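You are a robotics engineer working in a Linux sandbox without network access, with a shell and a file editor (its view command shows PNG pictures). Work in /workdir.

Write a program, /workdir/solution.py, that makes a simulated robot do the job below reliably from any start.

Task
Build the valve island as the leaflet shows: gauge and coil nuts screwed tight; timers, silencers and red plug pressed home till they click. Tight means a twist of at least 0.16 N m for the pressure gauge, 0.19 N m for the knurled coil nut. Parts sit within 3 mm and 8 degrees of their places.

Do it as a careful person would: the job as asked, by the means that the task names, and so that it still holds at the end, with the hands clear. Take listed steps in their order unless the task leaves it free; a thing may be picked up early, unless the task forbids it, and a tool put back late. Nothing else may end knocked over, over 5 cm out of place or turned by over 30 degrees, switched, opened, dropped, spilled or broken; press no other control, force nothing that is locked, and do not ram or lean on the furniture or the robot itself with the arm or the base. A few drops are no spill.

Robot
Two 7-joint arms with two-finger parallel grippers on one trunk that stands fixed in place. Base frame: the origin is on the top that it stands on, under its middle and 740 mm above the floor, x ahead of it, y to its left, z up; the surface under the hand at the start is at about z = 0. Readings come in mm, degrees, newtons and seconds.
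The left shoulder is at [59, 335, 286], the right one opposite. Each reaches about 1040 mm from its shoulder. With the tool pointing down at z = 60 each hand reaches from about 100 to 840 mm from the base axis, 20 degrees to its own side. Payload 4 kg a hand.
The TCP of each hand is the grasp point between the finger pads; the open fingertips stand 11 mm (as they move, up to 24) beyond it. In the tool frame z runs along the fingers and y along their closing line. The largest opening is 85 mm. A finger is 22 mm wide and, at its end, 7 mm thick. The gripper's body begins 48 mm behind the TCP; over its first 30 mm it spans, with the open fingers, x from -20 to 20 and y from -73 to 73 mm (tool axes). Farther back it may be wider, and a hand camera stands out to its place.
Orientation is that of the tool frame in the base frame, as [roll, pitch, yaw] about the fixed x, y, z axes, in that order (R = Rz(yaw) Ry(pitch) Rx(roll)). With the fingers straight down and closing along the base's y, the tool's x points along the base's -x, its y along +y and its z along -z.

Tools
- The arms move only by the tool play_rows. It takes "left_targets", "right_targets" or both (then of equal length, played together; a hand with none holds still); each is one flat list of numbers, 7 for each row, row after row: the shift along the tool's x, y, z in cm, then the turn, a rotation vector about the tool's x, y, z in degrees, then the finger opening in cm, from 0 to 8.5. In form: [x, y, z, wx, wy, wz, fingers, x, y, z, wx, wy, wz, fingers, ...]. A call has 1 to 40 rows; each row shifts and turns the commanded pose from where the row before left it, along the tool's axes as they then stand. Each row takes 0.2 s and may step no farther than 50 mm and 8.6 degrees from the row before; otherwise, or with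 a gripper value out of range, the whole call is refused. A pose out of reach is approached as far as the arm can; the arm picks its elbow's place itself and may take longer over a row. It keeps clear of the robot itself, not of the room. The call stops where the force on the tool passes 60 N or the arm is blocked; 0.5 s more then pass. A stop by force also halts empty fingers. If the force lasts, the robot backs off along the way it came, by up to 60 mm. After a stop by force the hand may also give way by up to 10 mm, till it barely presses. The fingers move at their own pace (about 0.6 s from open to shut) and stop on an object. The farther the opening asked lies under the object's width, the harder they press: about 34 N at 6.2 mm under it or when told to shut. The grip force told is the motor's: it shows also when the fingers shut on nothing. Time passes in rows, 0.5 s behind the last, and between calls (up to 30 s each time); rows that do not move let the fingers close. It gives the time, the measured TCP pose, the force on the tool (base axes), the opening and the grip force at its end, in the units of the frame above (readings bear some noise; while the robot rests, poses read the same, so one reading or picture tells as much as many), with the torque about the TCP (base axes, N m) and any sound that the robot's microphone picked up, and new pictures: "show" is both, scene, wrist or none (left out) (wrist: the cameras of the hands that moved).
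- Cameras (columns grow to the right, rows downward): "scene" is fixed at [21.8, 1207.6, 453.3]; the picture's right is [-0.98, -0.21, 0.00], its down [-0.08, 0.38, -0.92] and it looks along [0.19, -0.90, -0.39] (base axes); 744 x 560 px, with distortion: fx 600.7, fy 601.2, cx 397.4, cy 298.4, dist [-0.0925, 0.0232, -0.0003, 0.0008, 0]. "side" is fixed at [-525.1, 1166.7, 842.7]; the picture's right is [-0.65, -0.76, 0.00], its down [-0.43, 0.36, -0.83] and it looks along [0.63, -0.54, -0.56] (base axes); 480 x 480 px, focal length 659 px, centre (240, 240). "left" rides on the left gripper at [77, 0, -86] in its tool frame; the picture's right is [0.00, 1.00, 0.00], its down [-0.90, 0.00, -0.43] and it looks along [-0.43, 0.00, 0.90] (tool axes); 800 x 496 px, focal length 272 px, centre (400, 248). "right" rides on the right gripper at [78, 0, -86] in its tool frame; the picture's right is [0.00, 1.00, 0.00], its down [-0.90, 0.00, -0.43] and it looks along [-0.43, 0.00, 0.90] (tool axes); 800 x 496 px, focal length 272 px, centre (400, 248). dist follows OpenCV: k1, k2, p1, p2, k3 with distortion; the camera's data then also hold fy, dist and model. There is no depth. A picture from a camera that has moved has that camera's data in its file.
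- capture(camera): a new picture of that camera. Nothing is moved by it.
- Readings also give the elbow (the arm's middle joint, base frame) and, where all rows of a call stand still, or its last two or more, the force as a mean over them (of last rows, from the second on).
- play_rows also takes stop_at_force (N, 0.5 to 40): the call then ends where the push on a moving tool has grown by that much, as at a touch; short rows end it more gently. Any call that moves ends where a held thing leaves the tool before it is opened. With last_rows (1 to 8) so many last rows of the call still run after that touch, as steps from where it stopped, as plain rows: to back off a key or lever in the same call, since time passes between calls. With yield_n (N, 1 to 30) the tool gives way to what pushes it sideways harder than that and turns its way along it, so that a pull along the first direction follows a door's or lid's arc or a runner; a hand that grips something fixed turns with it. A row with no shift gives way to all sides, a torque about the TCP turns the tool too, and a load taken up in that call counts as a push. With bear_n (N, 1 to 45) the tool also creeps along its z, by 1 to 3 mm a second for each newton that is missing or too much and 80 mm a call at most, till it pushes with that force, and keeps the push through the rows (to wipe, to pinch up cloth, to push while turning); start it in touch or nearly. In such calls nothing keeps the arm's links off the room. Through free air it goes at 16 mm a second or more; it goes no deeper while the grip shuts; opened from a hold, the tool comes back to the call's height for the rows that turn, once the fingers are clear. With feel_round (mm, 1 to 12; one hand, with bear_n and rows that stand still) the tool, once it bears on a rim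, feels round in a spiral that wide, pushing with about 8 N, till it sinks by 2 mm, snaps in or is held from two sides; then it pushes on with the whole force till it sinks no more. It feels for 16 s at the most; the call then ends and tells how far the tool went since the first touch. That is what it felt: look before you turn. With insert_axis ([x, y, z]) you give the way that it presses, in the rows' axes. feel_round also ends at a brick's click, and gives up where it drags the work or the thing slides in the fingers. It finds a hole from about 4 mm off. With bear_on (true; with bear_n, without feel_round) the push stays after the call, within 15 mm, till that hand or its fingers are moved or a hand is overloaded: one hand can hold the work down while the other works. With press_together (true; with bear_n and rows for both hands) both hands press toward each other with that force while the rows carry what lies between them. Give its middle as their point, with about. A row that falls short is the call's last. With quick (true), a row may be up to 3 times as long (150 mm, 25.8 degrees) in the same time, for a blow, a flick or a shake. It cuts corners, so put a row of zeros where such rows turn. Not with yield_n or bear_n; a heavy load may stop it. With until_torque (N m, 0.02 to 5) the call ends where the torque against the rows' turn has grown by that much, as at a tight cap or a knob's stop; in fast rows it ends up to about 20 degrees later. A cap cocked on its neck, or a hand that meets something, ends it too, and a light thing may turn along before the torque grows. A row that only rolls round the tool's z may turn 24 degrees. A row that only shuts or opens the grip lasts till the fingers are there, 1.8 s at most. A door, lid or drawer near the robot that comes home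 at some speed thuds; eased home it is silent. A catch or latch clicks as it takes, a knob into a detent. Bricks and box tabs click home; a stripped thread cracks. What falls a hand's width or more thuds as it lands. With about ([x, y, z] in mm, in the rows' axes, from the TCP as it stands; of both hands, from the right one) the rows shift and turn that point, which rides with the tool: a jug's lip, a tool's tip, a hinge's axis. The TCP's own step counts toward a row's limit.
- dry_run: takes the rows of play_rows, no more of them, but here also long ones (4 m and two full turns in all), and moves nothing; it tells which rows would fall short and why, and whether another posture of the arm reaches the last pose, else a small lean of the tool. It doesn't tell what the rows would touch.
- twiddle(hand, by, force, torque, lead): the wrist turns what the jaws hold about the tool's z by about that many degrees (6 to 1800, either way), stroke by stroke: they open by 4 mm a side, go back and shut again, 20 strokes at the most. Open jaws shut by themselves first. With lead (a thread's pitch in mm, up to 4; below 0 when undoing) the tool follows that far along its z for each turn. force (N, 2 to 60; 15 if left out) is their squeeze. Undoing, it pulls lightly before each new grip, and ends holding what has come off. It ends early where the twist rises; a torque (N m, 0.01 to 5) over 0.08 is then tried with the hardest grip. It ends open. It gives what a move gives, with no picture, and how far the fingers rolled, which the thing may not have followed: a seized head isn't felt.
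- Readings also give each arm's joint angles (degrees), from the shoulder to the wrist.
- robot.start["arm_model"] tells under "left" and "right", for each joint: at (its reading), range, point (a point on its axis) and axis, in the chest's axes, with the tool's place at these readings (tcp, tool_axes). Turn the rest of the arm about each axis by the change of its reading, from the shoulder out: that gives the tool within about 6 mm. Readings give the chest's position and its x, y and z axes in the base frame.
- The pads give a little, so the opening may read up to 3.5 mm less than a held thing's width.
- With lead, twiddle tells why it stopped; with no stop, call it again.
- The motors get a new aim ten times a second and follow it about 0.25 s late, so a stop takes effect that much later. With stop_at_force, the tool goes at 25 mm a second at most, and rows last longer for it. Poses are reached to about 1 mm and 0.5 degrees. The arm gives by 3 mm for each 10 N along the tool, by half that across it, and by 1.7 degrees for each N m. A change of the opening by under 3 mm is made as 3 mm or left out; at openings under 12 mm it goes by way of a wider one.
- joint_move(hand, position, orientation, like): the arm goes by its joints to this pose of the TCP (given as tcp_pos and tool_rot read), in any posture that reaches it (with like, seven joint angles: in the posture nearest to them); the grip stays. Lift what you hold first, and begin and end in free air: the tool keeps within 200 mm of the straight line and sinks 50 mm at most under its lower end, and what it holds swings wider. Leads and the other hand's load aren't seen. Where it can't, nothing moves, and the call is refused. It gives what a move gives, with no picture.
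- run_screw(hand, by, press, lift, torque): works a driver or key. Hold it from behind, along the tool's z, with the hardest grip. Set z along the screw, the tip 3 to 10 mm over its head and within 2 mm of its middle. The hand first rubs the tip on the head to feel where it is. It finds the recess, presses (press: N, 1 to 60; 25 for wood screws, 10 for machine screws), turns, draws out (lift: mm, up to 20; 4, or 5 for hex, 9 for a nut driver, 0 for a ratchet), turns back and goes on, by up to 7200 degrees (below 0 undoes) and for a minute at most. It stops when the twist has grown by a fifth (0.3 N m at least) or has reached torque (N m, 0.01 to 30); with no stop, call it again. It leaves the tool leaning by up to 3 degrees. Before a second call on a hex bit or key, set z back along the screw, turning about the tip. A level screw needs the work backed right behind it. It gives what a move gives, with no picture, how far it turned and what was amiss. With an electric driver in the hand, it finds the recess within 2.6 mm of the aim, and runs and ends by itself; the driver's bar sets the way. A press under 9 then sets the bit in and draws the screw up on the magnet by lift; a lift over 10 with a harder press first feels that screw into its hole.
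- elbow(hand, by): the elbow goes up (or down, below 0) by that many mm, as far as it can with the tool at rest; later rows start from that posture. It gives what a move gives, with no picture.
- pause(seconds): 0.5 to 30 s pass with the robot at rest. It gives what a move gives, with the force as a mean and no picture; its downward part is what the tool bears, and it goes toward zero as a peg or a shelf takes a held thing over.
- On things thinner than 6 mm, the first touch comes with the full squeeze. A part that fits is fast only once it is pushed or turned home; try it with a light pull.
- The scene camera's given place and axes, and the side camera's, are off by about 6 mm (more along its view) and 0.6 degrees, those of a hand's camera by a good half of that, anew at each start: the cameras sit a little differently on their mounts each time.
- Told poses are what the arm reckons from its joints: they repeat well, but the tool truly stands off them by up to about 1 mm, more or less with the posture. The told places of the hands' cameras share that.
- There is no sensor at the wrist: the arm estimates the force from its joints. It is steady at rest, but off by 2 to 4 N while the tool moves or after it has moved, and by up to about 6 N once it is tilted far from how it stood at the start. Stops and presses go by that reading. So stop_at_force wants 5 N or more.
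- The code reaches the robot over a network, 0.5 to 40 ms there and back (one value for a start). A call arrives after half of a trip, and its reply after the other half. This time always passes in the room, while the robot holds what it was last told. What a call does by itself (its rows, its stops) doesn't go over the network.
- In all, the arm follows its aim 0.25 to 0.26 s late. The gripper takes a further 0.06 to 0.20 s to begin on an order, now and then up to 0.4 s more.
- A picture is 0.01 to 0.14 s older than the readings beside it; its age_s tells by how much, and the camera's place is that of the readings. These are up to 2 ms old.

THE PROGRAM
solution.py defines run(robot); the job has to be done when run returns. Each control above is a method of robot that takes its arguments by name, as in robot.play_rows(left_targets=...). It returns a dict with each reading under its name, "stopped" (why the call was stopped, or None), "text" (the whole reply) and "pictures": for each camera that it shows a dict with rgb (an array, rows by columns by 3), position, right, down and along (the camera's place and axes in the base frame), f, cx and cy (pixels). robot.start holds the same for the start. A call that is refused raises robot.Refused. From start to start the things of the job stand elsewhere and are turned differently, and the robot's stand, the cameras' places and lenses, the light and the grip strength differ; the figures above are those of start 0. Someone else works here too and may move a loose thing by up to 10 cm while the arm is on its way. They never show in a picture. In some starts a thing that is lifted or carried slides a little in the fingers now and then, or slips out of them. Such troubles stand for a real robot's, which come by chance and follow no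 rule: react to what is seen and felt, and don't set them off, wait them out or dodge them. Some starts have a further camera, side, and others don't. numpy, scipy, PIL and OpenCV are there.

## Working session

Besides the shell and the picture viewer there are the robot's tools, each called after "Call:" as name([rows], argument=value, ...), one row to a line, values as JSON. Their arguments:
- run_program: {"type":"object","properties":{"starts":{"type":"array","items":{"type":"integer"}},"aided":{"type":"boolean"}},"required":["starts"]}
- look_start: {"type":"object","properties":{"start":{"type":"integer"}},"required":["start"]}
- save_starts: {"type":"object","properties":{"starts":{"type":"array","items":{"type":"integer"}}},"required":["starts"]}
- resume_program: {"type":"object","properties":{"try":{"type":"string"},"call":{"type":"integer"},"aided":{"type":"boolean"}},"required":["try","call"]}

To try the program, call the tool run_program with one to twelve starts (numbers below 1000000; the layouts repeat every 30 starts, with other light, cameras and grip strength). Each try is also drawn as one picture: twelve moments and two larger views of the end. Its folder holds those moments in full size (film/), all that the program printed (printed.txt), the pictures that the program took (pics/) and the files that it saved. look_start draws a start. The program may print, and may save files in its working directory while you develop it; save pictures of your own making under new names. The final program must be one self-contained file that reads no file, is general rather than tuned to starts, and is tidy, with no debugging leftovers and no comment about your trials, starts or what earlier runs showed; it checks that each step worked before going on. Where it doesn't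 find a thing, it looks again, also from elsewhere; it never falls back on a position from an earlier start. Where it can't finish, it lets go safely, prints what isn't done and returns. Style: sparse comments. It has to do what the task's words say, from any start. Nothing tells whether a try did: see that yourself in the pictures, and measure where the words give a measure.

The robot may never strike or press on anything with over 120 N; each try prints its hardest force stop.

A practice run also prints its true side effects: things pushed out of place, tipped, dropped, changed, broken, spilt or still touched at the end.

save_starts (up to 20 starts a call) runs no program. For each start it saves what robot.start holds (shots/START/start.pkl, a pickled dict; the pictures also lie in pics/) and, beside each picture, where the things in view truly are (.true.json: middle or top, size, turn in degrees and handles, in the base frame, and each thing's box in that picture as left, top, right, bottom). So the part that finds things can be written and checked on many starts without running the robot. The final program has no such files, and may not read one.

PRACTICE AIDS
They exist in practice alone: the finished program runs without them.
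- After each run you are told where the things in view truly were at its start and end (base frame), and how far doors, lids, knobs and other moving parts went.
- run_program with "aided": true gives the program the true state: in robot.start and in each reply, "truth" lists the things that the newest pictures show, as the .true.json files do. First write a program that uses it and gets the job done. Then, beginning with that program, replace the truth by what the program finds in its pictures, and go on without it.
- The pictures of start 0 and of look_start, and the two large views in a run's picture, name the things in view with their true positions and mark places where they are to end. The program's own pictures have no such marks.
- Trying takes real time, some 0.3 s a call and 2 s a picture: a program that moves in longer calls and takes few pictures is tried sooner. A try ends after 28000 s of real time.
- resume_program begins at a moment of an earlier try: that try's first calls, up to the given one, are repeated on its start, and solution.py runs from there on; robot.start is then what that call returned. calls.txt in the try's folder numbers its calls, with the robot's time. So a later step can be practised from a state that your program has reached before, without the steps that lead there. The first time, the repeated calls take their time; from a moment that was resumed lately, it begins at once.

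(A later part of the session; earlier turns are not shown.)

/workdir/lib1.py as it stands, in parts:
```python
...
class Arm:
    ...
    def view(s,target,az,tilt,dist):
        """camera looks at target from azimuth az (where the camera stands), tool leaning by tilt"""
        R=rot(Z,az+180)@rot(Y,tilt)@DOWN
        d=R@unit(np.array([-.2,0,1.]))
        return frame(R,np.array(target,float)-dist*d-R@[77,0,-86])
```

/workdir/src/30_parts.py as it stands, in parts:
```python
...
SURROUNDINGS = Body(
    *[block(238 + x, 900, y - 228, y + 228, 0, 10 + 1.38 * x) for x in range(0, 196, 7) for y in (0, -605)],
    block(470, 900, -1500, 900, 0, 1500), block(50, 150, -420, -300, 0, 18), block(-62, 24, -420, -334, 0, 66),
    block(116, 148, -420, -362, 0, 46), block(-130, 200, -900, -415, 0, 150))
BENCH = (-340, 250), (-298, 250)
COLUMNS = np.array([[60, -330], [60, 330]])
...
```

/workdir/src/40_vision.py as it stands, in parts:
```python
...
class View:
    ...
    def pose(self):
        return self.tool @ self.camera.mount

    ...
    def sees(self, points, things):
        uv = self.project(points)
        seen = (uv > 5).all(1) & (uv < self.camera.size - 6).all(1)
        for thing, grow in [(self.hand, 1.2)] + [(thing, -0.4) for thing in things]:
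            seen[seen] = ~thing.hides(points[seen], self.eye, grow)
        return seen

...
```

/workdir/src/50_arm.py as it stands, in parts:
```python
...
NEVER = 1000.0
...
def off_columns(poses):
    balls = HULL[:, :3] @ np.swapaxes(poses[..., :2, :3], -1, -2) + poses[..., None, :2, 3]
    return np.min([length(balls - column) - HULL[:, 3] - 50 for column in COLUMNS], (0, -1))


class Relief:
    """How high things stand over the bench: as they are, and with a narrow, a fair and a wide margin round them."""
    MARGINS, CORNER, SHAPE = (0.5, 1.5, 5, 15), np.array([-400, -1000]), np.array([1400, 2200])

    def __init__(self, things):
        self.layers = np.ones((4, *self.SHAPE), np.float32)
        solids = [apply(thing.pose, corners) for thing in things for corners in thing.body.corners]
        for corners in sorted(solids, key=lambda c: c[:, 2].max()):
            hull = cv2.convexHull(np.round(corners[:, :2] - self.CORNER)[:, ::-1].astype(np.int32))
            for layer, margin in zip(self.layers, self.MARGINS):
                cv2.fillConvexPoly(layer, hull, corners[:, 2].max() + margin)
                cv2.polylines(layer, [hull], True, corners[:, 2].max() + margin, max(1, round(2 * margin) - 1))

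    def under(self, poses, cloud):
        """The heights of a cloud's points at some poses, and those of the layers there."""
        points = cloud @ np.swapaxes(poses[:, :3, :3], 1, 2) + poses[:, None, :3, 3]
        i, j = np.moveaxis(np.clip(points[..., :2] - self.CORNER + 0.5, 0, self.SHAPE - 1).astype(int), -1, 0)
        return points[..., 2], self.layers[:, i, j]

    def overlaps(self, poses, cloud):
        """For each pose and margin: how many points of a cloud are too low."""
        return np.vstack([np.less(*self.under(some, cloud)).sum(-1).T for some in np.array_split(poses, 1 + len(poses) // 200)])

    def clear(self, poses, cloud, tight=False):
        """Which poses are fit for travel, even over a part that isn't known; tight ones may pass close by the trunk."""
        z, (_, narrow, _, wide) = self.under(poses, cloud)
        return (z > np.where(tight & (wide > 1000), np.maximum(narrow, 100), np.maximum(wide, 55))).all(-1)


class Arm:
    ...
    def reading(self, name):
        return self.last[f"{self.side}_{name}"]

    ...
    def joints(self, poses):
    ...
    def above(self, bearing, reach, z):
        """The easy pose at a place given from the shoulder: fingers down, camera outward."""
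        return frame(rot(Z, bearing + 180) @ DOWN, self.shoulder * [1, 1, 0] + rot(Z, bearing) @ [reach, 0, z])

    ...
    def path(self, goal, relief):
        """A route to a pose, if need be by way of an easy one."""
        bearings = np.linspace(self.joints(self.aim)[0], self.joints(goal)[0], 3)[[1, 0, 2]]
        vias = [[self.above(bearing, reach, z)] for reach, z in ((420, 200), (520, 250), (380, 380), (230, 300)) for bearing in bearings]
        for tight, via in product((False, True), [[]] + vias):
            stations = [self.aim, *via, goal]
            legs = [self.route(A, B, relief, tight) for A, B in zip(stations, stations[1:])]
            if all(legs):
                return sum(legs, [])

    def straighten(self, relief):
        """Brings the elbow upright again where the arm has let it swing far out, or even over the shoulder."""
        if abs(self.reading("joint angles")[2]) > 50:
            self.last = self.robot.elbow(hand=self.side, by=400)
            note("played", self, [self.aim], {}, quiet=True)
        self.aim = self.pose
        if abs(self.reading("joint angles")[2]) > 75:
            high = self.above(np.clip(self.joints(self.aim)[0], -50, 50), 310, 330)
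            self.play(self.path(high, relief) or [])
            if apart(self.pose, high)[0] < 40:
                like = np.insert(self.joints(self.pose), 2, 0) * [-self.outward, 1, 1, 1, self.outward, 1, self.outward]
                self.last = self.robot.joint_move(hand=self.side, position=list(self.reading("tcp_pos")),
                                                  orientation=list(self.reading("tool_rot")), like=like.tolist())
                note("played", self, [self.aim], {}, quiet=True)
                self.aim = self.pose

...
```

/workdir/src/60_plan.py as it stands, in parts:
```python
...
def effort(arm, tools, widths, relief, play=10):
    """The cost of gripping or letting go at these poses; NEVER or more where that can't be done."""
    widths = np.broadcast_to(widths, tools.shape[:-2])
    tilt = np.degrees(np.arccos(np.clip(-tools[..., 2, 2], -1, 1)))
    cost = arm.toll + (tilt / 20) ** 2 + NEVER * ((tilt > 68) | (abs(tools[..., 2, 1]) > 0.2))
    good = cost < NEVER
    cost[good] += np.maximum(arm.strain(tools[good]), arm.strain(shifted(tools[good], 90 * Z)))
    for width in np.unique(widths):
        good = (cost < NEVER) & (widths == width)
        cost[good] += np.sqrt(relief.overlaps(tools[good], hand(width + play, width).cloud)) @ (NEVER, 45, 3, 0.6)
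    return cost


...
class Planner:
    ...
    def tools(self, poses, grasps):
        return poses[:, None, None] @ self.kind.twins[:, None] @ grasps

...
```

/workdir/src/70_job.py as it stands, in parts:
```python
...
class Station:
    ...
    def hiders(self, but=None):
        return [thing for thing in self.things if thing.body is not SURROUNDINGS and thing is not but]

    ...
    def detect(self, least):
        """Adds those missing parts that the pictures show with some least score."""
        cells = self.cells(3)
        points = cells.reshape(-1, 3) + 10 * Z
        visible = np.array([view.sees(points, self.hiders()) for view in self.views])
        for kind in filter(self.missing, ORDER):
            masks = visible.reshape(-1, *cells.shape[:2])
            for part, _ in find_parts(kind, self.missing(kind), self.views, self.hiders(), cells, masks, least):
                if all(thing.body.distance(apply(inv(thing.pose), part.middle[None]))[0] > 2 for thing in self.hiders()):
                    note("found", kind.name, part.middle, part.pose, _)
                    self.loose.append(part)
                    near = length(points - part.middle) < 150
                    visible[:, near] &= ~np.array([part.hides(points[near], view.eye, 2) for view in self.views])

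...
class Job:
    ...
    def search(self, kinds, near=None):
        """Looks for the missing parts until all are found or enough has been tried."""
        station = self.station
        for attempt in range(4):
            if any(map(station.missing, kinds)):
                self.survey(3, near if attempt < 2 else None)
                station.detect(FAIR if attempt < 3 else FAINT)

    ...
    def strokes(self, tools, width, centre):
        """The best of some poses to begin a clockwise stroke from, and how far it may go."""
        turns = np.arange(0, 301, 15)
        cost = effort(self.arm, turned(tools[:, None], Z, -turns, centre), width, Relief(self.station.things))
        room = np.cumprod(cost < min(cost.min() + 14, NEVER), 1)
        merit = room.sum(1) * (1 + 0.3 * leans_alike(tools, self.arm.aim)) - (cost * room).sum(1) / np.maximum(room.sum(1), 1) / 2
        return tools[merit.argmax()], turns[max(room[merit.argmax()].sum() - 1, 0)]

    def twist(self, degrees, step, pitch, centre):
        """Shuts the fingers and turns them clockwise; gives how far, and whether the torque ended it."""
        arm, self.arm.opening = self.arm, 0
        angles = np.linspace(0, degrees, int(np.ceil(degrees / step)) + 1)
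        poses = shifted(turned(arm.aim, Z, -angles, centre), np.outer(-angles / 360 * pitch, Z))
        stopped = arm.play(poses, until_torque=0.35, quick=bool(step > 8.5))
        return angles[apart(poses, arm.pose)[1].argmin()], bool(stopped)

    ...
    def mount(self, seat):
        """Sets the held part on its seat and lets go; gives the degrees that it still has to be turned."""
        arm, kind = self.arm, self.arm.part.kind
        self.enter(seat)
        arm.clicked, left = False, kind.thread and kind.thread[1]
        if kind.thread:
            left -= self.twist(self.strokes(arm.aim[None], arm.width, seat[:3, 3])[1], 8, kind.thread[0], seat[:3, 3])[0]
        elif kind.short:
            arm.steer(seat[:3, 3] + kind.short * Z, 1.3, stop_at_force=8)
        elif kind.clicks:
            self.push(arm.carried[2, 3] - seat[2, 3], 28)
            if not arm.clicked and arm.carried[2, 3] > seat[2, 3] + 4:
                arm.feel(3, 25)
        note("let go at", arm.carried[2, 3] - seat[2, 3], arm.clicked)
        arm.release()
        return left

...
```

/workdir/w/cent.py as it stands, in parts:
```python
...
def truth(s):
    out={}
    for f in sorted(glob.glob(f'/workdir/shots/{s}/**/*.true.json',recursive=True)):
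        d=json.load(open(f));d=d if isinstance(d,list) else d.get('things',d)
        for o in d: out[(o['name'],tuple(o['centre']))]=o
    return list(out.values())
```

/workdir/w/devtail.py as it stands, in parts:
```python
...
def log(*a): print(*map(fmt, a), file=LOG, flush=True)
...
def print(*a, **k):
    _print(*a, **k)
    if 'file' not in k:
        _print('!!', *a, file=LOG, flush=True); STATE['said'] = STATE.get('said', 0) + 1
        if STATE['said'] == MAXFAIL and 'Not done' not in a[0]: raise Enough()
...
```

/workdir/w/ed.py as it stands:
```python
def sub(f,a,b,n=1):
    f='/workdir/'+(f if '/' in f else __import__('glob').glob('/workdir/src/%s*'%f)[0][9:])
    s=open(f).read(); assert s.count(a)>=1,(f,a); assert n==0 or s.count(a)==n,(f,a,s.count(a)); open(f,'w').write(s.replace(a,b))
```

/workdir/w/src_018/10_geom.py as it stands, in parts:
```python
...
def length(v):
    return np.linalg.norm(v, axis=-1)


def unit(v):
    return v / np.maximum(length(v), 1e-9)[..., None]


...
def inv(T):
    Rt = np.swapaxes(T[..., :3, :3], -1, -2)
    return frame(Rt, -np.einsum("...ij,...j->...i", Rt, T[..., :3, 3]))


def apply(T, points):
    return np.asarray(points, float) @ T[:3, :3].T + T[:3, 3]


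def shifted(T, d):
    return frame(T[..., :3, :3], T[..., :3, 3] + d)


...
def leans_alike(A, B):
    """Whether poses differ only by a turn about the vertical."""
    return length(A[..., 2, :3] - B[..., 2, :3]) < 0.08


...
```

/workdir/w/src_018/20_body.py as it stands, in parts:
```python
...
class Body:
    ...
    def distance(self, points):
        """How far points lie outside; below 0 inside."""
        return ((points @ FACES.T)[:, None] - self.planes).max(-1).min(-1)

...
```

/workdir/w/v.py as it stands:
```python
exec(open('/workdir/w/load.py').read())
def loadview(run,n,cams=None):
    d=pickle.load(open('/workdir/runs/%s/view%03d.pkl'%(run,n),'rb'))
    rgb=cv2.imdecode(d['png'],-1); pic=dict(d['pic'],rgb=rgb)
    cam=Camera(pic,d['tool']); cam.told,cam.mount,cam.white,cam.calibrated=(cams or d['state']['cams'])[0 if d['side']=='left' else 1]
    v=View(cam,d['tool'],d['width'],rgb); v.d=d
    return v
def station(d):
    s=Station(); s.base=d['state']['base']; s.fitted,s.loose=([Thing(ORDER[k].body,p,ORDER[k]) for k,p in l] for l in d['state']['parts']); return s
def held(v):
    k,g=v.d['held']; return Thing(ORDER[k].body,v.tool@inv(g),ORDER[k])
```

```bash
cd /workdir && for f in runs/019_start*/log.txt runs/018_start*/log.txt; do awk -v f=${f#runs/} '/^pick/{p=$0; n=split($0,a," "); mk=(a[n]==5)} /^put |^!! Try/{ if (mk) {match(p,/cost [0-9.]+/); c=substr(p,RSTART,RLENGTH); split(p,b," "); match(p,/z\[[^]]*\]/); print substr(f,1,11), b[2],b[3],b[4],b[5], c, substr(p,RSTART,RLENGTH), "w", a[n-1], "->", substr($0,1,60); mk=0} }' $f; done | cut -c1-190
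```

```text
019_start0/ left coil [286.13,396.23,18.22] cost cost 66.33 z[-0.14, 0.02, -0.99] w 30 -> put False <[377.4, 439.1, 0.3] z[0.0, 0.0, 1.0] x[-0.5, 0.87
019_start0/ left timer [136.69,228.52,15.26] cost cost 78.08 z[-0.66, -0.18, -0.73] w 27 -> put False <[260.7, 275.0, -0.1] z[0.0, 0.0, 1.0] x[1.0, 0.0,
019_start0/ left silencer [426.63,602.96,7.78] cost cost 66.68 z[0.0, 0.0, -1.0] w 16 -> put False <[322.8, 646.2, 8.1] z[0.5, -0.87, 0.0] x[-0.0, 0.
019_start0/ left silencer [127.53,680.07,7.81] cost cost 71.29 z[0.0, 0.0, -1.0] w 15 -> put False <[397.3, 529.1, 8.2] z[-0.5, 0.87, 0.0] x[0.0, -0.
019_start12 left silencer [184.65,395.32,7.83] cost cost 105.15 z[-0.52, 0.44, -0.73] w 7 -> !! Trying again: the silencer isn't between the fingers.
019_start12 left silencer [179.27,396.12,7.78] cost cost 93.92 z[-0.55, 0.4, -0.73] w 16 -> put False <[385.9, 402.1, 7.9] z[0.0, 1.0, 0.0] x[-0.0, -0.0
019_start12 left red plug [128.5,668.57,6.52] cost 81.90 z[0.0, 0.0, -1.0] w 13 -> put False <[392.9, 562.7, 6.7] z[-0.5, 0.87, 0.0] x[0.0, -0.
019_start13 right silencer [138.13,301.27,7.88] cost cost 147.95 z[-0.37, 0.07, -0.93] w 49 -> !! Trying again: the silencer isn't between the fingers.
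019_start13 right silencer [131.85,289.5,7.78] cost cost 123.07 z[0.06, 0.25, -0.97] w 7 -> put False <[264.6, 62.2, 7.6] z[0.87, -0.5, 0.0] x[-0.0, 0.0
019_start13 right silencer [170.06,338.73,7.77] cost cost 98.83 z[0.0, 0.0, -1.0] w 16 -> !! Trying again: the right hand didn't get to its place.
019_start13 right silencer [170.06,338.73,7.77] cost cost 110.14 z[-0.2, 0.17, -0.97] w 16 -> !! Trying again: the right hand didn't get to its place.
019_start13 right silencer [170.06,338.73,7.77] cost cost 122.57 z[0.0, 0.0, -1.0] w 49 -> !! Trying again: the right hand didn't get to its place.
019_start17 right pressure gauge [175.94,446.8,20.01] cost 79.73 z[0.0, 0.37, -0.93] w 40 -> put False <[324.8, 89.6, 20.1] z[0.5, -0.87, 0.0] x[-0.0, 0.
019_start17 right timer [236.69,327.89,15.23] cost cost 61.07 z[0.0, 0.0, -1.0] w 27 -> put False <[384.9, 223.5, 0.0] z[0.0, 0.0, 1.0] x[0.0, 1.0, 
019_start17 right timer [291.4,135.6,15.23] cost cost 64.00 z[0.0, 0.0, -1.0] w 27 -> put False <[334.3, 123.8, 0.1] z[0.0, 0.0, 1.0] x[0.87, 0.5,
019_start17 left silencer [126.09,440.31,7.77] cost cost 112.45 z[-0.03, -0.5, -0.87] w 49 -> put False <[262.4, -13.1, 7.9] z[0.87, 0.5, 0.0] x[-0.0, -0.
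019_start17 left red plug [279.74,432.16,6.63] cost 108.56 z[0.02, -0.14, -0.99] w 13 -> put False <[372.0, -34.3, 6.6] z[-0.87, 0.5, 0.0] x[0.0, -0.
019_start21 left coil [356.86,535.84,18.06] cost cost 64.59 z[-0.16, -0.2, -0.97] w 30 -> put False <[377.4, 560.5, 0.2] z[0.0, 0.0, 1.0] x[-0.5, -0.8
019_start21 left red plug [273.77,677.76,10.17] cost 88.33 z[-0.18, -0.05, -0.98] w 32 -> put False <[347.0, 682.4, 6.8] z[0.87, -0.5, 0.0] x[-0.0, 0.
019_start27 left coil [94.28,446.26,18.26] cost cost 72.09 z[-0.37, -0.33, -0.87] w 30 -> put False <[283.5, 439.3, -0.1] z[0.0, 0.0, 1.0] x[0.0, 1.0,
019_start28 right coil [114.16,235.06,18.1] cost cost 62.87 z[0.19, 0.17, -0.97] w 30 -> put False <[323.0, 41.8, 0.0] z[0.0, 0.0, 1.0] x[0.87, -0.5,
019_start28 right coil [360.74,442.29,18.05] cost cost 68.94 z[-0.22, 0.65, -0.73] w 30 -> put False <[346.2, 291.6, 0.2] z[0.0, 0.0, 1.0] x[-0.87, -0.
019_start28 right silencer [241.58,435.45,7.8] cost cost 105.33 z[0.1, 0.36, -0.93] w 49 -> put False <[396.3, 45.6, 7.8] z[-0.5, -0.87, 0.0] x[0.0, 0.0
019_start4/ right silencer [224.21,431.44,7.79] cost cost 92.41 z[-0.0, 0.26, -0.97] w 49 -> !! Trying again: the silencer isn't where it was seen.
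019_start4/ right silencer [277.29,466.71,7.77] cost cost 88.18 z[0.01, 0.5, -0.87] w 49 -> put False <[372.0, 46.6, 7.1] z[-0.5, -0.87, 0.0] x[0.0, 0.0
019_start8/ right silencer [178.1,397.22,7.83] cost cost 65.16 z[-0.17, 0.19, -0.97] w 49 -> put False <[372.9, 271.2, 7.9] z[0.5, -0.87, 0.0] x[-0.0, 0.
019_start8/ right silencer [343.93,182.71,8.25] cost cost 74.35 z[-0.14, 0.02, -0.99] w 49 -> put False <[398.0, 221.2, 7.8] z[0.5, -0.87, 0.0] x[-0.0, 0.
019_start8/ right red plug [467.02,375.47,6.5] cost 91.61 z[0.09, 0.36, -0.93] w 32 -> put False <[377.3, 188.8, 6.5] z[0.5, -0.87, 0.0] x[-0.0, 0.
018_start1/ right red plug [335.18,219.97,6.5] cost 91.94 z[0.0, 0.0, -1.0] w 21 -> !! Trying again: the red plug isn't between the fingers.
018_start13 right silencer [170.03,338.82,7.78] cost cost 90.24 z[-0.13, 0.11, -0.98] w 16 -> put False <[323.4, 346.0, 7.9] z[0.5, -0.87, 0.0] x[-0.0, 0.
018_start17 right pressure gauge [175.32,446.64,20.0] cost 79.29 z[0.0, 0.34, -0.94] w 40 -> put False <[325.4, 90.1, 20.3] z[0.5, -0.87, 0.0] x[-0.0, 0.
018_start17 right timer [291.67,135.8,15.24] cost cost 60.28 z[-0.34, 0.02, -0.94] w 36 -> put False <[334.7, 124.3, 0.3] z[0.0, 0.0, 1.0] x[0.87, 0.5,
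018_start17 right timer [236.53,327.74,15.17] cost cost 62.39 z[0.0, 0.0, -1.0] w 27 -> put False <[385.1, 249.1, 0.3] z[0.0, 0.0, 1.0] x[0.0, 1.0, 
018_start17 left silencer [125.5,439.52,7.78] cost cost 114.68 z[-0.03, -0.5, -0.87] w 49 -> put False <[263.1, -37.8, 8.1] z[0.87, 0.5, 0.0] x[-0.0, -0.
018_start28 right coil [114.2,235.08,18.16] cost cost 62.92 z[0.13, 0.11, -0.98] w 30 -> put False <[325.0, 49.7, 0.0] z[0.0, 0.0, 1.0] x[1.0, 0.0, 0
018_start28 right coil [360.93,442.33,18.05] cost cost 68.39 z[-0.22, 0.65, -0.73] w 30 -> put False <[346.3, 291.4, 0.2] z[0.0, 0.0, 1.0] x[-0.87, -0.
018_start28 right silencer [288.3,455.71,7.79] cost cost 78.07 z[-0.13, 0.48, -0.87] w 16 -> put False <[322.5, 220.6, 7.9] z[0.5, -0.87, 0.0] x[-0.0, 0.
018_start28 right silencer [241.64,435.15,7.8] cost cost 101.17 z[0.04, 0.34, -0.94] w 50 -> put False <[287.6, -37.5, 7.8] z[0.87, 0.5, 0.0] x[-0.0, -0.
018_start4/ right silencer [226.06,430.8,7.8] cost cost 100.62 z[0.0, 0.34, -0.94] w 49 -> !! Trying again: the silencer isn't where it was seen.
018_start4/ right silencer [224.69,430.81,7.79] cost cost 100.24 z[0.0, 0.34, -0.94] w 49 -> put False <[395.3, 44.9, 8.1] z[-0.5, -0.87, 0.0] x[0.0, 0.0
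018_start6/ right coil [84.21,243.85,18.28] cost cost 64.76 z[-0.32, 0.13, -0.94] w 30 -> put False <[321.7, 257.2, 0.0] z[0.0, 0.0, 1.0] x[-0.87, 0.5
018_start6/ right silencer [369.43,354.11,7.76] cost cost 92.27 z[0.06, 0.16, -0.98] w 16 -> put False <[260.2, -0.6, 7.8] z[1.0, -0.0, 0.0] x[-0.0, 0.0,
018_start8/ right coil [439.13,286.18,15.14] cost cost 113.50 z[0.06, 0.16, -0.98] w 64 -> put False <[389.5, 97.7, 15.0] z[0.5, -0.87, 0.0] x[0.87, 0.
```

```bash
cd /workdir && sed -n 255,345p runs/019_start14/log.txt | grep -v -E 'judged|^view' | cut -c1-170 | awk 'NR<=3 || /pick|put|n[0-9][0-9] | 7[0-9] t| 8[0-9] t|!!/' | head -40
```

```text
enter [0.6,-0.74,-4.26] 
   . 37 t93 l n16 [224.4,552.1,66.7] e [2.4,-0.5,0.2] 0.3 F [6.5,-4.0,-2.9] Tz 0.49 w 39.10 q [-86,79,-74,95,-134,-103,130]
let go at 2.86 False
   . 40 t103 l n27 [212.7,546.4,103.7] e [-3.4,0.5,0.0] 0.4 F [-0.2,1.0,-0.9] Tz 0.24 w 49.20 q [-73,18,-22,135,-166,-29,9]
   . 44 t111 l n14 [217.1,544.8,68.1] e [1.0,-1.1,0.3] 48.2 F [2.0,4.0,0.5] Tz 0.06 w 40.10 q [-92,99,-121,137,-108,-118,176]
   . 45 t116 l n14 [215.2,545.6,68.6] e [-0.9,-0.3,-0.1] 0.3 F [-0.7,0.4,-1.1] Tz -0.01 w 50.40 q [-76,26,-28,137,-148,-23,-10]
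   . 46 t124 l n14 [218.2,543.9,67.9] e [2.1,-2.0,0.1] 47.7 F [7.6,3.1,0.2] Tz 0.10 w 40.10 q [-92,99,-121,137,-108,-117,176]
   . 47 t129 l n14 [213.9,545.4,68.5] e [-2.2,-0.5,-0.2] 0.8 F [-0.1,0.5,0.0] Tz 0.03 w 50.40 q [-75,25,-27,137,-148,-23,-10]
   . 49 t141 l n40 [217.6,544.6,68.3] e [1.5,-1.3,0.5] 40.9 F [6.9,-2.2,-0.3] Tz 0.16 w 39.50 q [-92,99,-122,137,-108,-118,176]
   . 50 t146 l n14 [214.5,546.6,68.5] e [-1.6,0.7,-0.2] 0.6 F [0.8,0.6,-0.9] Tz 0.16 w 50.40 q [-76,26,-28,137,-147,-23,-10]
   . 52 t151 l n17 [217.4,545.9,68.7] e [1.3,-0.0,0.4] 0.4 F [4.3,-0.6,0.0] Tz 0.05 w 39.50 q [-98,39,-61,136,-121,-39,81]
   . 54 t158 l n40 [216.6,545.6,69.1] e [0.5,-0.3,1.3] 147.2 F [0.3,1.3,-0.6] Tz -0.21 w 39.50 q [-91,32,-50,137,-129,-32,50] STOP the torque grew by the amount asked;
   . 56 t162 l n17 [216.4,544.6,69.0] e [0.3,-1.3,0.7] 111.8 F [-2.2,1.5,-0.5] Tz -0.06 w 40.10 q [-77,26,-29,137,-148,-23,-1] STOP the torque grew by the amount asked;
   . 58 t164 l n17 [217.2,545.1,69.2] e [1.1,-0.8,0.9] 113.8 F [-0.9,1.4,0.0] Tz -0.11 w 40.10 q [-77,26,-29,138,-148,-23,-3] STOP the torque grew by the amount asked;
pick left coil [412.49,517.75,18.21] cost 7.31 <[403.5, 521.9, 32.8] z[-0.0, 0.0, -1.0] x[-0.91, 0.42, 0.01]> [29.0,37.0,116.0,1.0,27.0,-127.0] 30 10
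put True <[301.9, 508.7, 32.1] z[0.0, -0.0, 1.0] x[1.0, -0.0, -0.0]> cost 6.65 <[296.5, 508.7, 65.1] z[-0.0, 0.0, -1.0] x[1.0, -0.0, -0.0]> [37.0,25.0,133.0,0.0,22.0,37.0
   . 68 t181 l n25 [296.4,507.8,122.7] e [-0.1,-0.9,0.3] 0.3 F [0.5,-0.4,-0.8] Tz 0.09 w 30.00 q [-90,54,-91,128,-120,-70,148]
   . 70 t182 l n1 [297.2,508.5,122.6] e [0.7,-0.2,0.2] 0.3 F [0.4,-0.5,-1.4] Tz 0.15 w 30.00 q [-90,54,-91,128,-120,-70,148]
   . 71 t183 l n2 [296.3,508.4,117.0] e [-0.6,-0.1,0.2] 0.3 F [0.3,-0.2,-0.5] Tz 0.20 w 30.00 q [-90,55,-90,128,-119,-69,148]
   . 72 t184 l n2 [297.2,508.5,112.4] e [0.3,0.0,-0.9] 0.3 F [0.3,0.3,-0.4] Tz 0.17 w 30.00 q [-89,55,-89,128,-118,-69,147]
   . 73 t186 l n20 [297.2,508.0,101.1] e [0.3,-0.5,36.3] 0.2 F [-0.1,0.6,1.1] Tz 0.11 w 30.00 q [-88,56,-87,129,-116,-67,146] STOP the force on the tool changed by as 
   . 74 t187 l n15 [297.1,507.9,101.1] e [0.2,-0.6,36.3] 0.1 F [-0.2,0.9,1.0] Tz 0.10 w 30.00 q [-88,56,-87,129,-116,-67,146] STOP the force on the tool changed by as 
   . 75 t188 l n15 [297.1,507.9,101.1] e [0.2,-0.6,36.3] 0.0 F [-0.3,1.2,1.2] Tz 0.08 w 30.00 q [-88,56,-87,129,-116,-67,146] STOP the force on the tool changed by as 
   . 76 t197 l n3 [297.3,508.6,65.0] e [0.2,0.7,-36.1] 1.0 F [0.0,0.4,0.5] Tz 0.03 w 30.00 q [-86,59,-80,131,-110,-64,143] the left tool went since the first touch: [0.1,
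   . 77 t198 l n1 [297.3,508.6,65.0] e [0.0,0.0,0.2] 0.0 F [0.5,0.4,0.1] Tz 0.02 w 36.50 q [-86,59,-80,131,-110,-64,143]
   . 78 t199 l n2 [297.4,508.9,120.4] e [0.1,0.3,0.6] 0.1 F [0.5,0.6,-0.8] Tz 0.12 w 36.50 q [-90,54,-89,128,-120,-68,150]
pick left coil [140.65,694.51,18.06] cost 7.76 <[147.4, 687.2, 32.6] z[-0.0, -0.0, -1.0] x[0.67, -0.74, 0.0]> [76.0,35.0,121.0,-0.0,24.0,124.0] 30 10
   . 79 t201 l n1 [297.6,508.7,120.1] e [0.3,0.1,0.3] 0.1 F [0.8,0.4,-0.8] Tz 0.13 w 36.50 q [-84,32,-64,128,-139,-46,173]
   . 80 t203 l n8 [240.5,609.1,114.1] e [93.1,-78.1,26.5] 22.7 F [1.3,0.8,0.5] Tz 0.09 w 40.50 q [-96,92,-121,122,-106,-117,175]
   . 81 t205 l n4 [297.1,509.1,120.1] e [-0.5,0.4,0.0] 0.5 F [0.0,1.3,0.1] Tz 0.11 w 40.50 q [-87,67,-101,128,-114,-85,140]
!! Trying again: the left hand didn't get to its place.
   . 82 t206 l n2 [297.4,508.5,175.6] e [-0.2,-0.2,0.5] 0.3 F [0.3,0.6,-1.4] Tz 0.08 w 40.50 q [-89,63,-108,123,-122,-89,144]
pick left coil [140.65,694.51,18.06] cost 7.83 <[147.4, 687.2, 32.6] z[-0.0, -0.0, -1.0] x[-0.67, 0.74, -0.0]> [76.0,35.0,121.0,-0.0,24.0,-56.0] 30 10
   . 83 t208 l n1 [297.4,508.8,175.1] e [-0.2,0.1,0.0] 0.3 F [0.2,0.1,-0.2] Tz 0.16 w 40.50 q [-94,31,-80,122,-143,-58,176]
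   . 84 t209 l n5 [309.9,514.6,329.9] e [0.8,-0.0,-0.1] 0.3 F [0.8,0.9,-0.4] Tz 0.06 w 40.50 q [-106,28,-101,100,-152,-86,145]
   . 85 t225 l n1 [310.0,514.5,329.7] e [0.9,-0.1,-0.3] 0.5 F [0.8,0.0,0.4] Tz 0.00 w 40.50 q [-37,0,0,102,0,77,0]
   . 86 t228 l n13 [146.6,687.7,87.3] e [-0.8,0.5,-0.3] 0.3 F [0.4,1.1,-0.2] Tz 0.07 w 40.50 q [-60,28,22,119,-18,36,-38]
```

```bash
cd /workdir && sed -n 235,262p runs/019_start14/log.txt | grep -v -E 'judged|^view' | cut -c1-200; echo; for f in runs/019_start*/log.txt; do echo -n "${f:14:2} "; grep -o 'q \[[^]]*\]' $f | tr -d 'q []' | awk -F, '{n++; if ($6<0) f++; if ($6<10&&$6>=0) s++; if ($3>50||$3<-50) e++; if ($3>75||$3<-75) g++} END{print n, "flipped",f+0, "near",s+0, "elbow50",e+0,"elbow75",g+0}'; done
```

```text
   . 27 t68 l n2 [409.7,673.8,34.6] e [1.2,0.7,-0.0] 0.1 F [-1.5,-0.6,-0.9] Tz -0.34 w 50.40 q [16,62,54,123,36,-3,-115]
   . 28 t69 l n2 [407.4,673.4,29.5] e [-1.1,0.3,-0.1] 0.2 F [0.5,-1.1,-0.1] Tz -0.12 w 50.40 q [16,63,54,123,36,-4,-115]
   . 29 t71 l n1 [407.6,673.3,29.7] e [-0.9,0.2,0.1] 0.2 F [0.5,-1.1,0.0] Tz -0.11 w 39.10 q [16,63,54,123,36,-4,-115]
put True <[217.0, 544.9, 26.6] z[0.0, -0.0, 1.0] x[1.0, -0.0, -0.0]> cost 18.11 <[207.8, 547.4, 63.4] z[0.68, -0.18, -0.71] x[-0.68, 0.18, -0.71]> [103.0,42.0,138.0,-62.0,45.0,0.0]
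   . 30 t76 l n1 [407.5,673.4,29.7] e [-1.0,0.3,0.1] 0.1 F [0.0,-1.1,0.1] Tz -0.14 w 39.10 q [5,55,36,123,-74,-15,-1]
   . 31 t83 l n28 [207.5,547.3,83.2] e [-0.3,-0.1,0.6] 0.2 F [0.9,1.3,-0.8] Tz 0.11 w 39.10 q [-146,64,-66,136,-149,-26,76]
   truth in hand [0.27,0.22,-0.6] -117.00 1
in hand [0.3,-0.02,0.23] [0.13,-0.14,-0.13] 21.38 [0.33,-0.0,0.2] [0.13,-0.13,-0.12] 21.34 
local base [-0.91,0.97,0.05] 0.53
   . 33 t84 l n1 [207.6,547.0,83.2] e [-0.2,-0.4,0.6] 0.2 F [1.2,0.8,-1.2] Tz 0.28 w 39.10 q [-146,64,-66,136,-149,-26,76]
   . 34 t85 l n3 [206.6,549.0,76.9] e [-0.3,0.6,-0.2] 0.3 F [0.8,0.6,-1.3] Tz 0.27 w 39.10 q [-146,65,-65,136,-148,-26,76]
   . 35 t86 l n2 [207.7,548.1,74.1] e [0.7,-0.4,0.5] 0.3 F [0.6,0.5,-1.3] Tz 0.28 w 39.10 q [-145,65,-65,136,-147,-25,76]
   . 36 t88 l n8 [207.4,547.7,66.8] e [0.4,-0.8,1.2] 0.3 F [1.2,0.2,-0.5] Tz 0.16 w 39.10 q [-145,66,-63,136,-146,-24,76] STOP the force on the tool changed by as 
enter [0.6,-0.74,-4.26] 
   . 37 t93 l n16 [224.4,552.1,66.7] e [2.4,-0.5,0.2] 0.3 F [6.5,-4.0,-2.9] Tz 0.49 w 39.10 q [-86,79,-74,95,-134,-103,130]
let go at 2.86 False
   . 38 t94 l n1 [224.5,552.1,66.7] e [2.5,-0.5,0.2] 0.3 F [-0.8,1.0,1.0] Tz 0.38 w 49.20 q [-86,79,-74,95,-134,-103,130]
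   . 39 t97 l n1 [224.6,551.9,66.7] e [2.6,-0.7,0.2] 0.3 F [0.1,0.8,1.1] Tz 0.24 w 49.20 q [-57,52,-12,96,-170,-78,175]
   . 40 t103 l n27 [212.7,546.4,103.7] e [-3.4,0.5,0.0] 0.4 F [-0.2,1.0,-0.9] Tz 0.24 w 49.20 q [-73,18,-22,135,-166,-29,9]
   . 41 t105 l n7 [212.2,547.2,69.2] e [-3.9,1.3,0.5] 0.3 F [1.3,0.3,0.3] Tz 0.10 w 49.20 q [-73,24,-23,138,-154,-22,-3]
   . 42 t106 l n2 [212.1,547.2,69.3] e [-4.0,1.3,0.6] 0.4 F [1.1,-0.2,-0.2] Tz 0.09 w 49.20 q [-72,24,-22,138,-154,-22,-3]

0/ 415 flipped 0 near 0 elbow50 5 elbow75 0
1/ 358 flipped 0 near 0 elbow50 87 elbow75 0
12 417 flipped 0 near 0 elbow50 41 elbow75 8
13 313 flipped 0 near 0 elbow50 71 elbow75 1
14 369 flipped 72 near 3 elbow50 63 elbow75 18
17 442 flipped 0 near 0 elbow50 76 elbow75 7
21 401 flipped 0 near 20 elbow50 55 elbow75 5
27 411 flipped 0 near 0 elbow50 29 elbow75 0
28 434 flipped 0 near 0 elbow50 96 elbow75 9
4/ 376 flipped 0 near 0 elbow50 73 elbow75 5
7/ 266 flipped 0 near 10 elbow50 16 elbow75 1
8/ 374 flipped 0 near 0 elbow50 94 elbow75 7
```

```bash
cd /workdir && python - <<'E'
exec(open('/workdir/w/v.py').read())
for s in range(30):
    for o in truth(s):
        r=np.array(o['centre'][:2])-CENT[s][:2]
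        if o['name'].split()[-1] in ('coil','silencer','plug','gauge','nut','timer') and 'brass' not in o['name'] and (r[1]<-255 or r[1]>225 or r[0]>215 or r[0]<-215): print(s,o['name'],r,o['centre'][2])
import re
print('moved:')
for f in sorted(glob.glob('runs/01[4-9]_start*/log.txt')):
    L=open(f).read().split('\n'); st=int(f.split('start')[1].split('/')[0]); last=None
    for i,l in enumerate(L):
        if l.startswith('pick'): last=l
        if "isn't where it was seen" in l:
            a=np.array(eval(re.search(r'\[[^]]*\]',last).group(0)))
            nx=next((x for x in L[i:] if x.startswith('found')),None)
            b=np.array(eval(re.search(r'\[[^]]*\]',nx).group(0))) if nx else None
            print(f[5:17],l[20:45],a[:2]-CENT[st][:2],None if b is None else (b[:2]-CENT[st][:2], length(a-b).round()))
E
```

```text
0 bronze silencer [218.  88.] 8.0
0 knurled coil nut [ 227. -272.] 7.0
0 yellow cycle timer [ -74. -286.] 15.0
1 pressure gauge [ 21. 232.] 20.0
1 knurled coil nut [ -82. -302.] 7.0
2 red blanking plug [218.  70.] 7.0
3 knurled coil nut [  91. -272.] 7.0
6 yellow cycle timer [ -67. -264.] 15.0
7 knurled coil nut [ -99. -311.] 7.0
7 yellow cycle timer [  38. -256.] 15.0
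7 knurled coil nut [-237. -148.] 7.0
8 bronze silencer [-82. 232.] 8.0
9 bronze silencer [227.  70.] 8.0
9 pressure gauge [-38. 227.] 19.0
9 yellow cycle timer [  -6. -304.] 15.0
11 bronze silencer [166. 242.] 8.0
11 pressure gauge [ 57. 231.] 19.0
11 yellow cycle timer [  18. -290.] 15.0
12 knurled coil nut [-205. -275.] 7.0
14 bronze silencer [-35. 233.] 8.0
14 knurled coil nut [ -44. -278.] 7.0
14 knurled coil nut [   7. -300.] 7.0
14 yellow cycle timer [217.  20.] 15.0
15 red blanking plug [119. 227.] 7.0
17 pressure gauge [-35. 231.] 20.0
17 knurled coil nut [  71. -280.] 7.0
17 yellow cycle timer [ -17. -263.] 15.0
18 bronze silencer [217. 106.] 8.0
18 yellow cycle timer [-146. -315.] 15.0
19 knurled coil nut [ -66. -269.] 7.0
19 knurled coil nut [224. -30.] 7.0
20 pressure gauge [ 29. 231.] 19.0
20 yellow cycle timer [-170. -314.] 15.0
21 bronze silencer [-17. 247.] 8.0
21 knurled coil nut [ -39. -263.] 7.0
22 bronze silencer [118. 227.] 8.0
22 yellow cycle timer [-134. -275.] 15.0
26 red blanking plug [217. -87.] 7.0
26 yellow cycle timer [-221. -108.] 15.0
27 knurled coil nut [  31. -277.] 7.0
28 black solenoid coil [150. 228.] 18.0
28 bronze silencer [ 77. 243.] 8.0
29 black solenoid coil [ 125. -258.] 18.0
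29 pressure gauge [219. -15.] 19.0
moved:
018_start13/  pressure gauge isn't whe [-90.5  -95.81] (array([ -85.06, -175.79]), np.float64(80.0))
018_start4/l  silencer isn't where it  [ 16.06 215.8 ] (array([ 14.69, 215.81]), np.float64(1.0))
019_start0/l  coil isn't where it was  [ 203.53 -200.53] (array([ 182.56, -140.43]), np.float64(64.0))
019_start27/  pressure gauge isn't whe [-118.21   37.  ] (array([-165.11,  120.39]), np.float64(96.0))
019_start4/l  silencer isn't where it  [ 14.21 216.44] (array([ 67.29, 251.71]), np.float64(64.0))
```

View /workdir/shots/7/pics/000_scene.png

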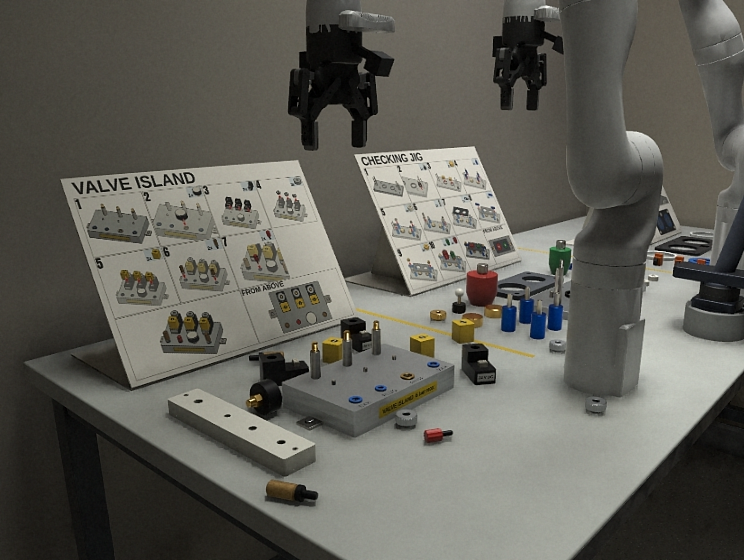

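```bash
cd /workdir && rm -rf w/src_019 && cp -r src w/src_019 && cat w/ed.py && cat src/10_geom.py | sed -n 1,94p && cat > w/e1.py <<'E'
exec(open('w/ed.py').read())
# search area
sub('30','BENCH = (-340, 250), (-298, 250)','BENCH = (-340, 250), (-400, 340)')
sub('70','''        visible = np.array([view.sees(points, self.hiders()) for view in self.views])
''','''        ours = SURROUNDINGS.distance(apply(inv(self.base), points)) > 0
        visible = np.array([view.sees(points, self.hiders()) & ours for view in self.views])
''')
# flipped wrist
sub('50','''        """Brings the elbow upright again where the arm has let it swing far out, or even over the shoulder."""''',
'''        """Puts the arm right where it has let its elbow swing far out, or its wrist bend the other way."""''')
sub('50','''        if abs(self.reading("joint angles")[2]) > 75:
''','''        if abs(self.reading("joint angles")[2]) > 75 or self.reading("joint angles")[5] < 0:
''')
# stand-off vias
sub('50','''        """A route to a pose, if need be by way of an easy one."""
        bearings = np.linspace(self.joints(self.aim)[0], self.joints(goal)[0], 3)[[1, 0, 2]]
        vias = [[self.above(bearing, reach, z)] for reach, z in ((420, 200), (520, 250), (380, 380), (230, 300)) for bearing in bearings]
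        for tight, via in product((False, True), [[]] + vias):
            stations = [self.aim, *via, goal]
''','''        """A route to a pose, if need be by way of an easy one, or of some that stand off a column."""
        bearings = np.linspace(self.joints(self.aim)[0], self.joints(goal)[0], 3)[[1, 0, 2]]
        vias = [[self.above(bearing, reach, z)] for reach, z in ((420, 200), (520, 250), (380, 380), (230, 300)) for bearing in bearings]
        first, last = ([stand_off(end)] * int(off_columns(end) < 20) for end in (self.aim, goal))
        vias += [first + via + last for via in [[]] + vias if first + last]
        for tight, via in product((False, True), [[]] + vias):
            stations = [self.aim, *via, goal]
''')
sub('50','''

class Relief:''','''

def stand_off(pose):
    away = min(pose[:2, 3] - COLUMNS, key=length)
    return shifted(pose, np.append(70 * unit(away), 0))


class Relief:''')
# upright strokes
sub('70','''        merit = room.sum(1) * (1 + 0.3 * leans_alike(tools, self.arm.aim)) - (cost * room).sum(1) / np.maximum(room.sum(1), 1) / 2
''','''        merit = room.sum(1) / (1 + lean(tools) / 15) - (cost * room).sum(1) / np.maximum(room.sum(1), 1) / 4
''')
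sub('70','''            left -= self.twist(self.strokes(arm.aim[None], arm.width, seat[:3, 3])[1], 8, kind.thread[0], seat[:3, 3])[0]
''','''            room = min(self.strokes(arm.aim[None], arm.width, seat[:3, 3])[1], 300 / (1 + lean(arm.aim) / 20))
            left -= self.twist(room, 8, kind.thread[0], seat[:3, 3])[0]
''')
sub('60','''    tilt = np.degrees(np.arccos(np.clip(-tools[..., 2, 2], -1, 1)))
    cost = arm.toll + (tilt / 20) ** 2 + NEVER * ((tilt > 68) | (abs(tools[..., 2, 1]) > 0.2))
''','''    cost = arm.toll + (lean(tools) / 20) ** 2 + NEVER * ((lean(tools) > 68) | (abs(tools[..., 2, 1]) > 0.2))
''')
E
python w/e1.py; grep -n leans_alike src/*
```

```text
def sub(f,a,b,n=1):
    f='/workdir/'+(f if '/' in f else __import__('glob').glob('/workdir/src/%s*'%f)[0][9:])
    s=open(f).read(); assert s.count(a)>=1,(f,a); assert n==0 or s.count(a)==n,(f,a,s.count(a)); open(f,'w').write(s.replace(a,b))
"""Builds the valve island: gauge, coils, coil nuts, timers, silencers and plug, in the leaflet's order.

Everything is found with the hand cameras by fitting simple models to the pictures. Lengths are in mm,
angles in degrees, and poses are 4 x 4 matrices.
"""
from collections import namedtuple
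from contextlib import suppress
from functools import cached_property, lru_cache, partial
from itertools import product

import cv2
import numpy as np
from scipy import ndimage
from scipy.spatial.transform import Rotation

X, Y, Z = np.eye(3)
DOWN = np.diag([-1.0, 1.0, -1.0])


class Setback(Exception):
    """A step didn't work out, but another go at it may."""


# ---------------------------------------------------------------- geometry

def rot(axis, degrees):
    vectors = np.multiply.outer(degrees, axis)
    return Rotation.from_rotvec(vectors.reshape(-1, 3), degrees=True).as_matrix().reshape(vectors.shape + (3,))


def rotvec(R):
    return Rotation.from_matrix(R).as_rotvec(degrees=True)


def length(v):
    return np.linalg.norm(v, axis=-1)


def unit(v):
    return v / np.maximum(length(v), 1e-9)[..., None]


def ramp(value, zero, one):
    return np.clip((value - zero) / (one - zero), 0, 1)


def frame(R=None, p=(0, 0, 0)):
    R = np.eye(3) if R is None else np.asarray(R, float)
    p = np.asarray(p, float)
    T = np.zeros(np.broadcast_shapes(R.shape[:-2], p.shape[:-1]) + (4, 4))
    T[..., :3, :3], T[..., :3, 3], T[..., 3, 3] = R, p, 1
    return T


def inv(T):
    Rt = np.swapaxes(T[..., :3, :3], -1, -2)
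    return frame(Rt, -np.einsum("...ij,...j->...i", Rt, T[..., :3, 3]))


def apply(T, points):
    return np.asarray(points, float) @ T[:3, :3].T + T[:3, 3]


def shifted(T, d):
    return frame(T[..., :3, :3], T[..., :3, 3] + d)


def turned(T, axis, degrees, about):
    R = rot(axis, degrees)
    return frame(R, about - R @ about) @ T


def apart(A, B):
    """Distance and angle between poses."""
    cosine = (np.sum(A[..., :3, :3] * B[..., :3, :3], (-1, -2)) - 1) / 2
    return length(A[..., :3, 3] - B[..., :3, 3]), np.degrees(np.arccos(np.clip(cosine, -1, 1)))


def leans_alike(A, B):
    """Whether poses differ only by a turn about the vertical."""
    return length(A[..., 2, :3] - B[..., 2, :3]) < 0.08


def line(A, B, step=45.0):
    """Poses from A (left out) to B along a straight line."""
    w = rotvec(A[:3, :3].T @ B[:3, :3])
    d = B[:3, 3] - A[:3, 3]
    n = int(max(1, np.ceil(length(d) / step), np.ceil(length(w) / 8)))
    s = np.arange(1, n + 1) / n
    return list(frame(A[:3, :3] @ rot(w, s), A[:3, 3] + np.outer(s, d)))


def grid(*axes):
    return np.array(list(product(*axes)), float)
src/10_geom.py:79:def leans_alike(A, B):
```

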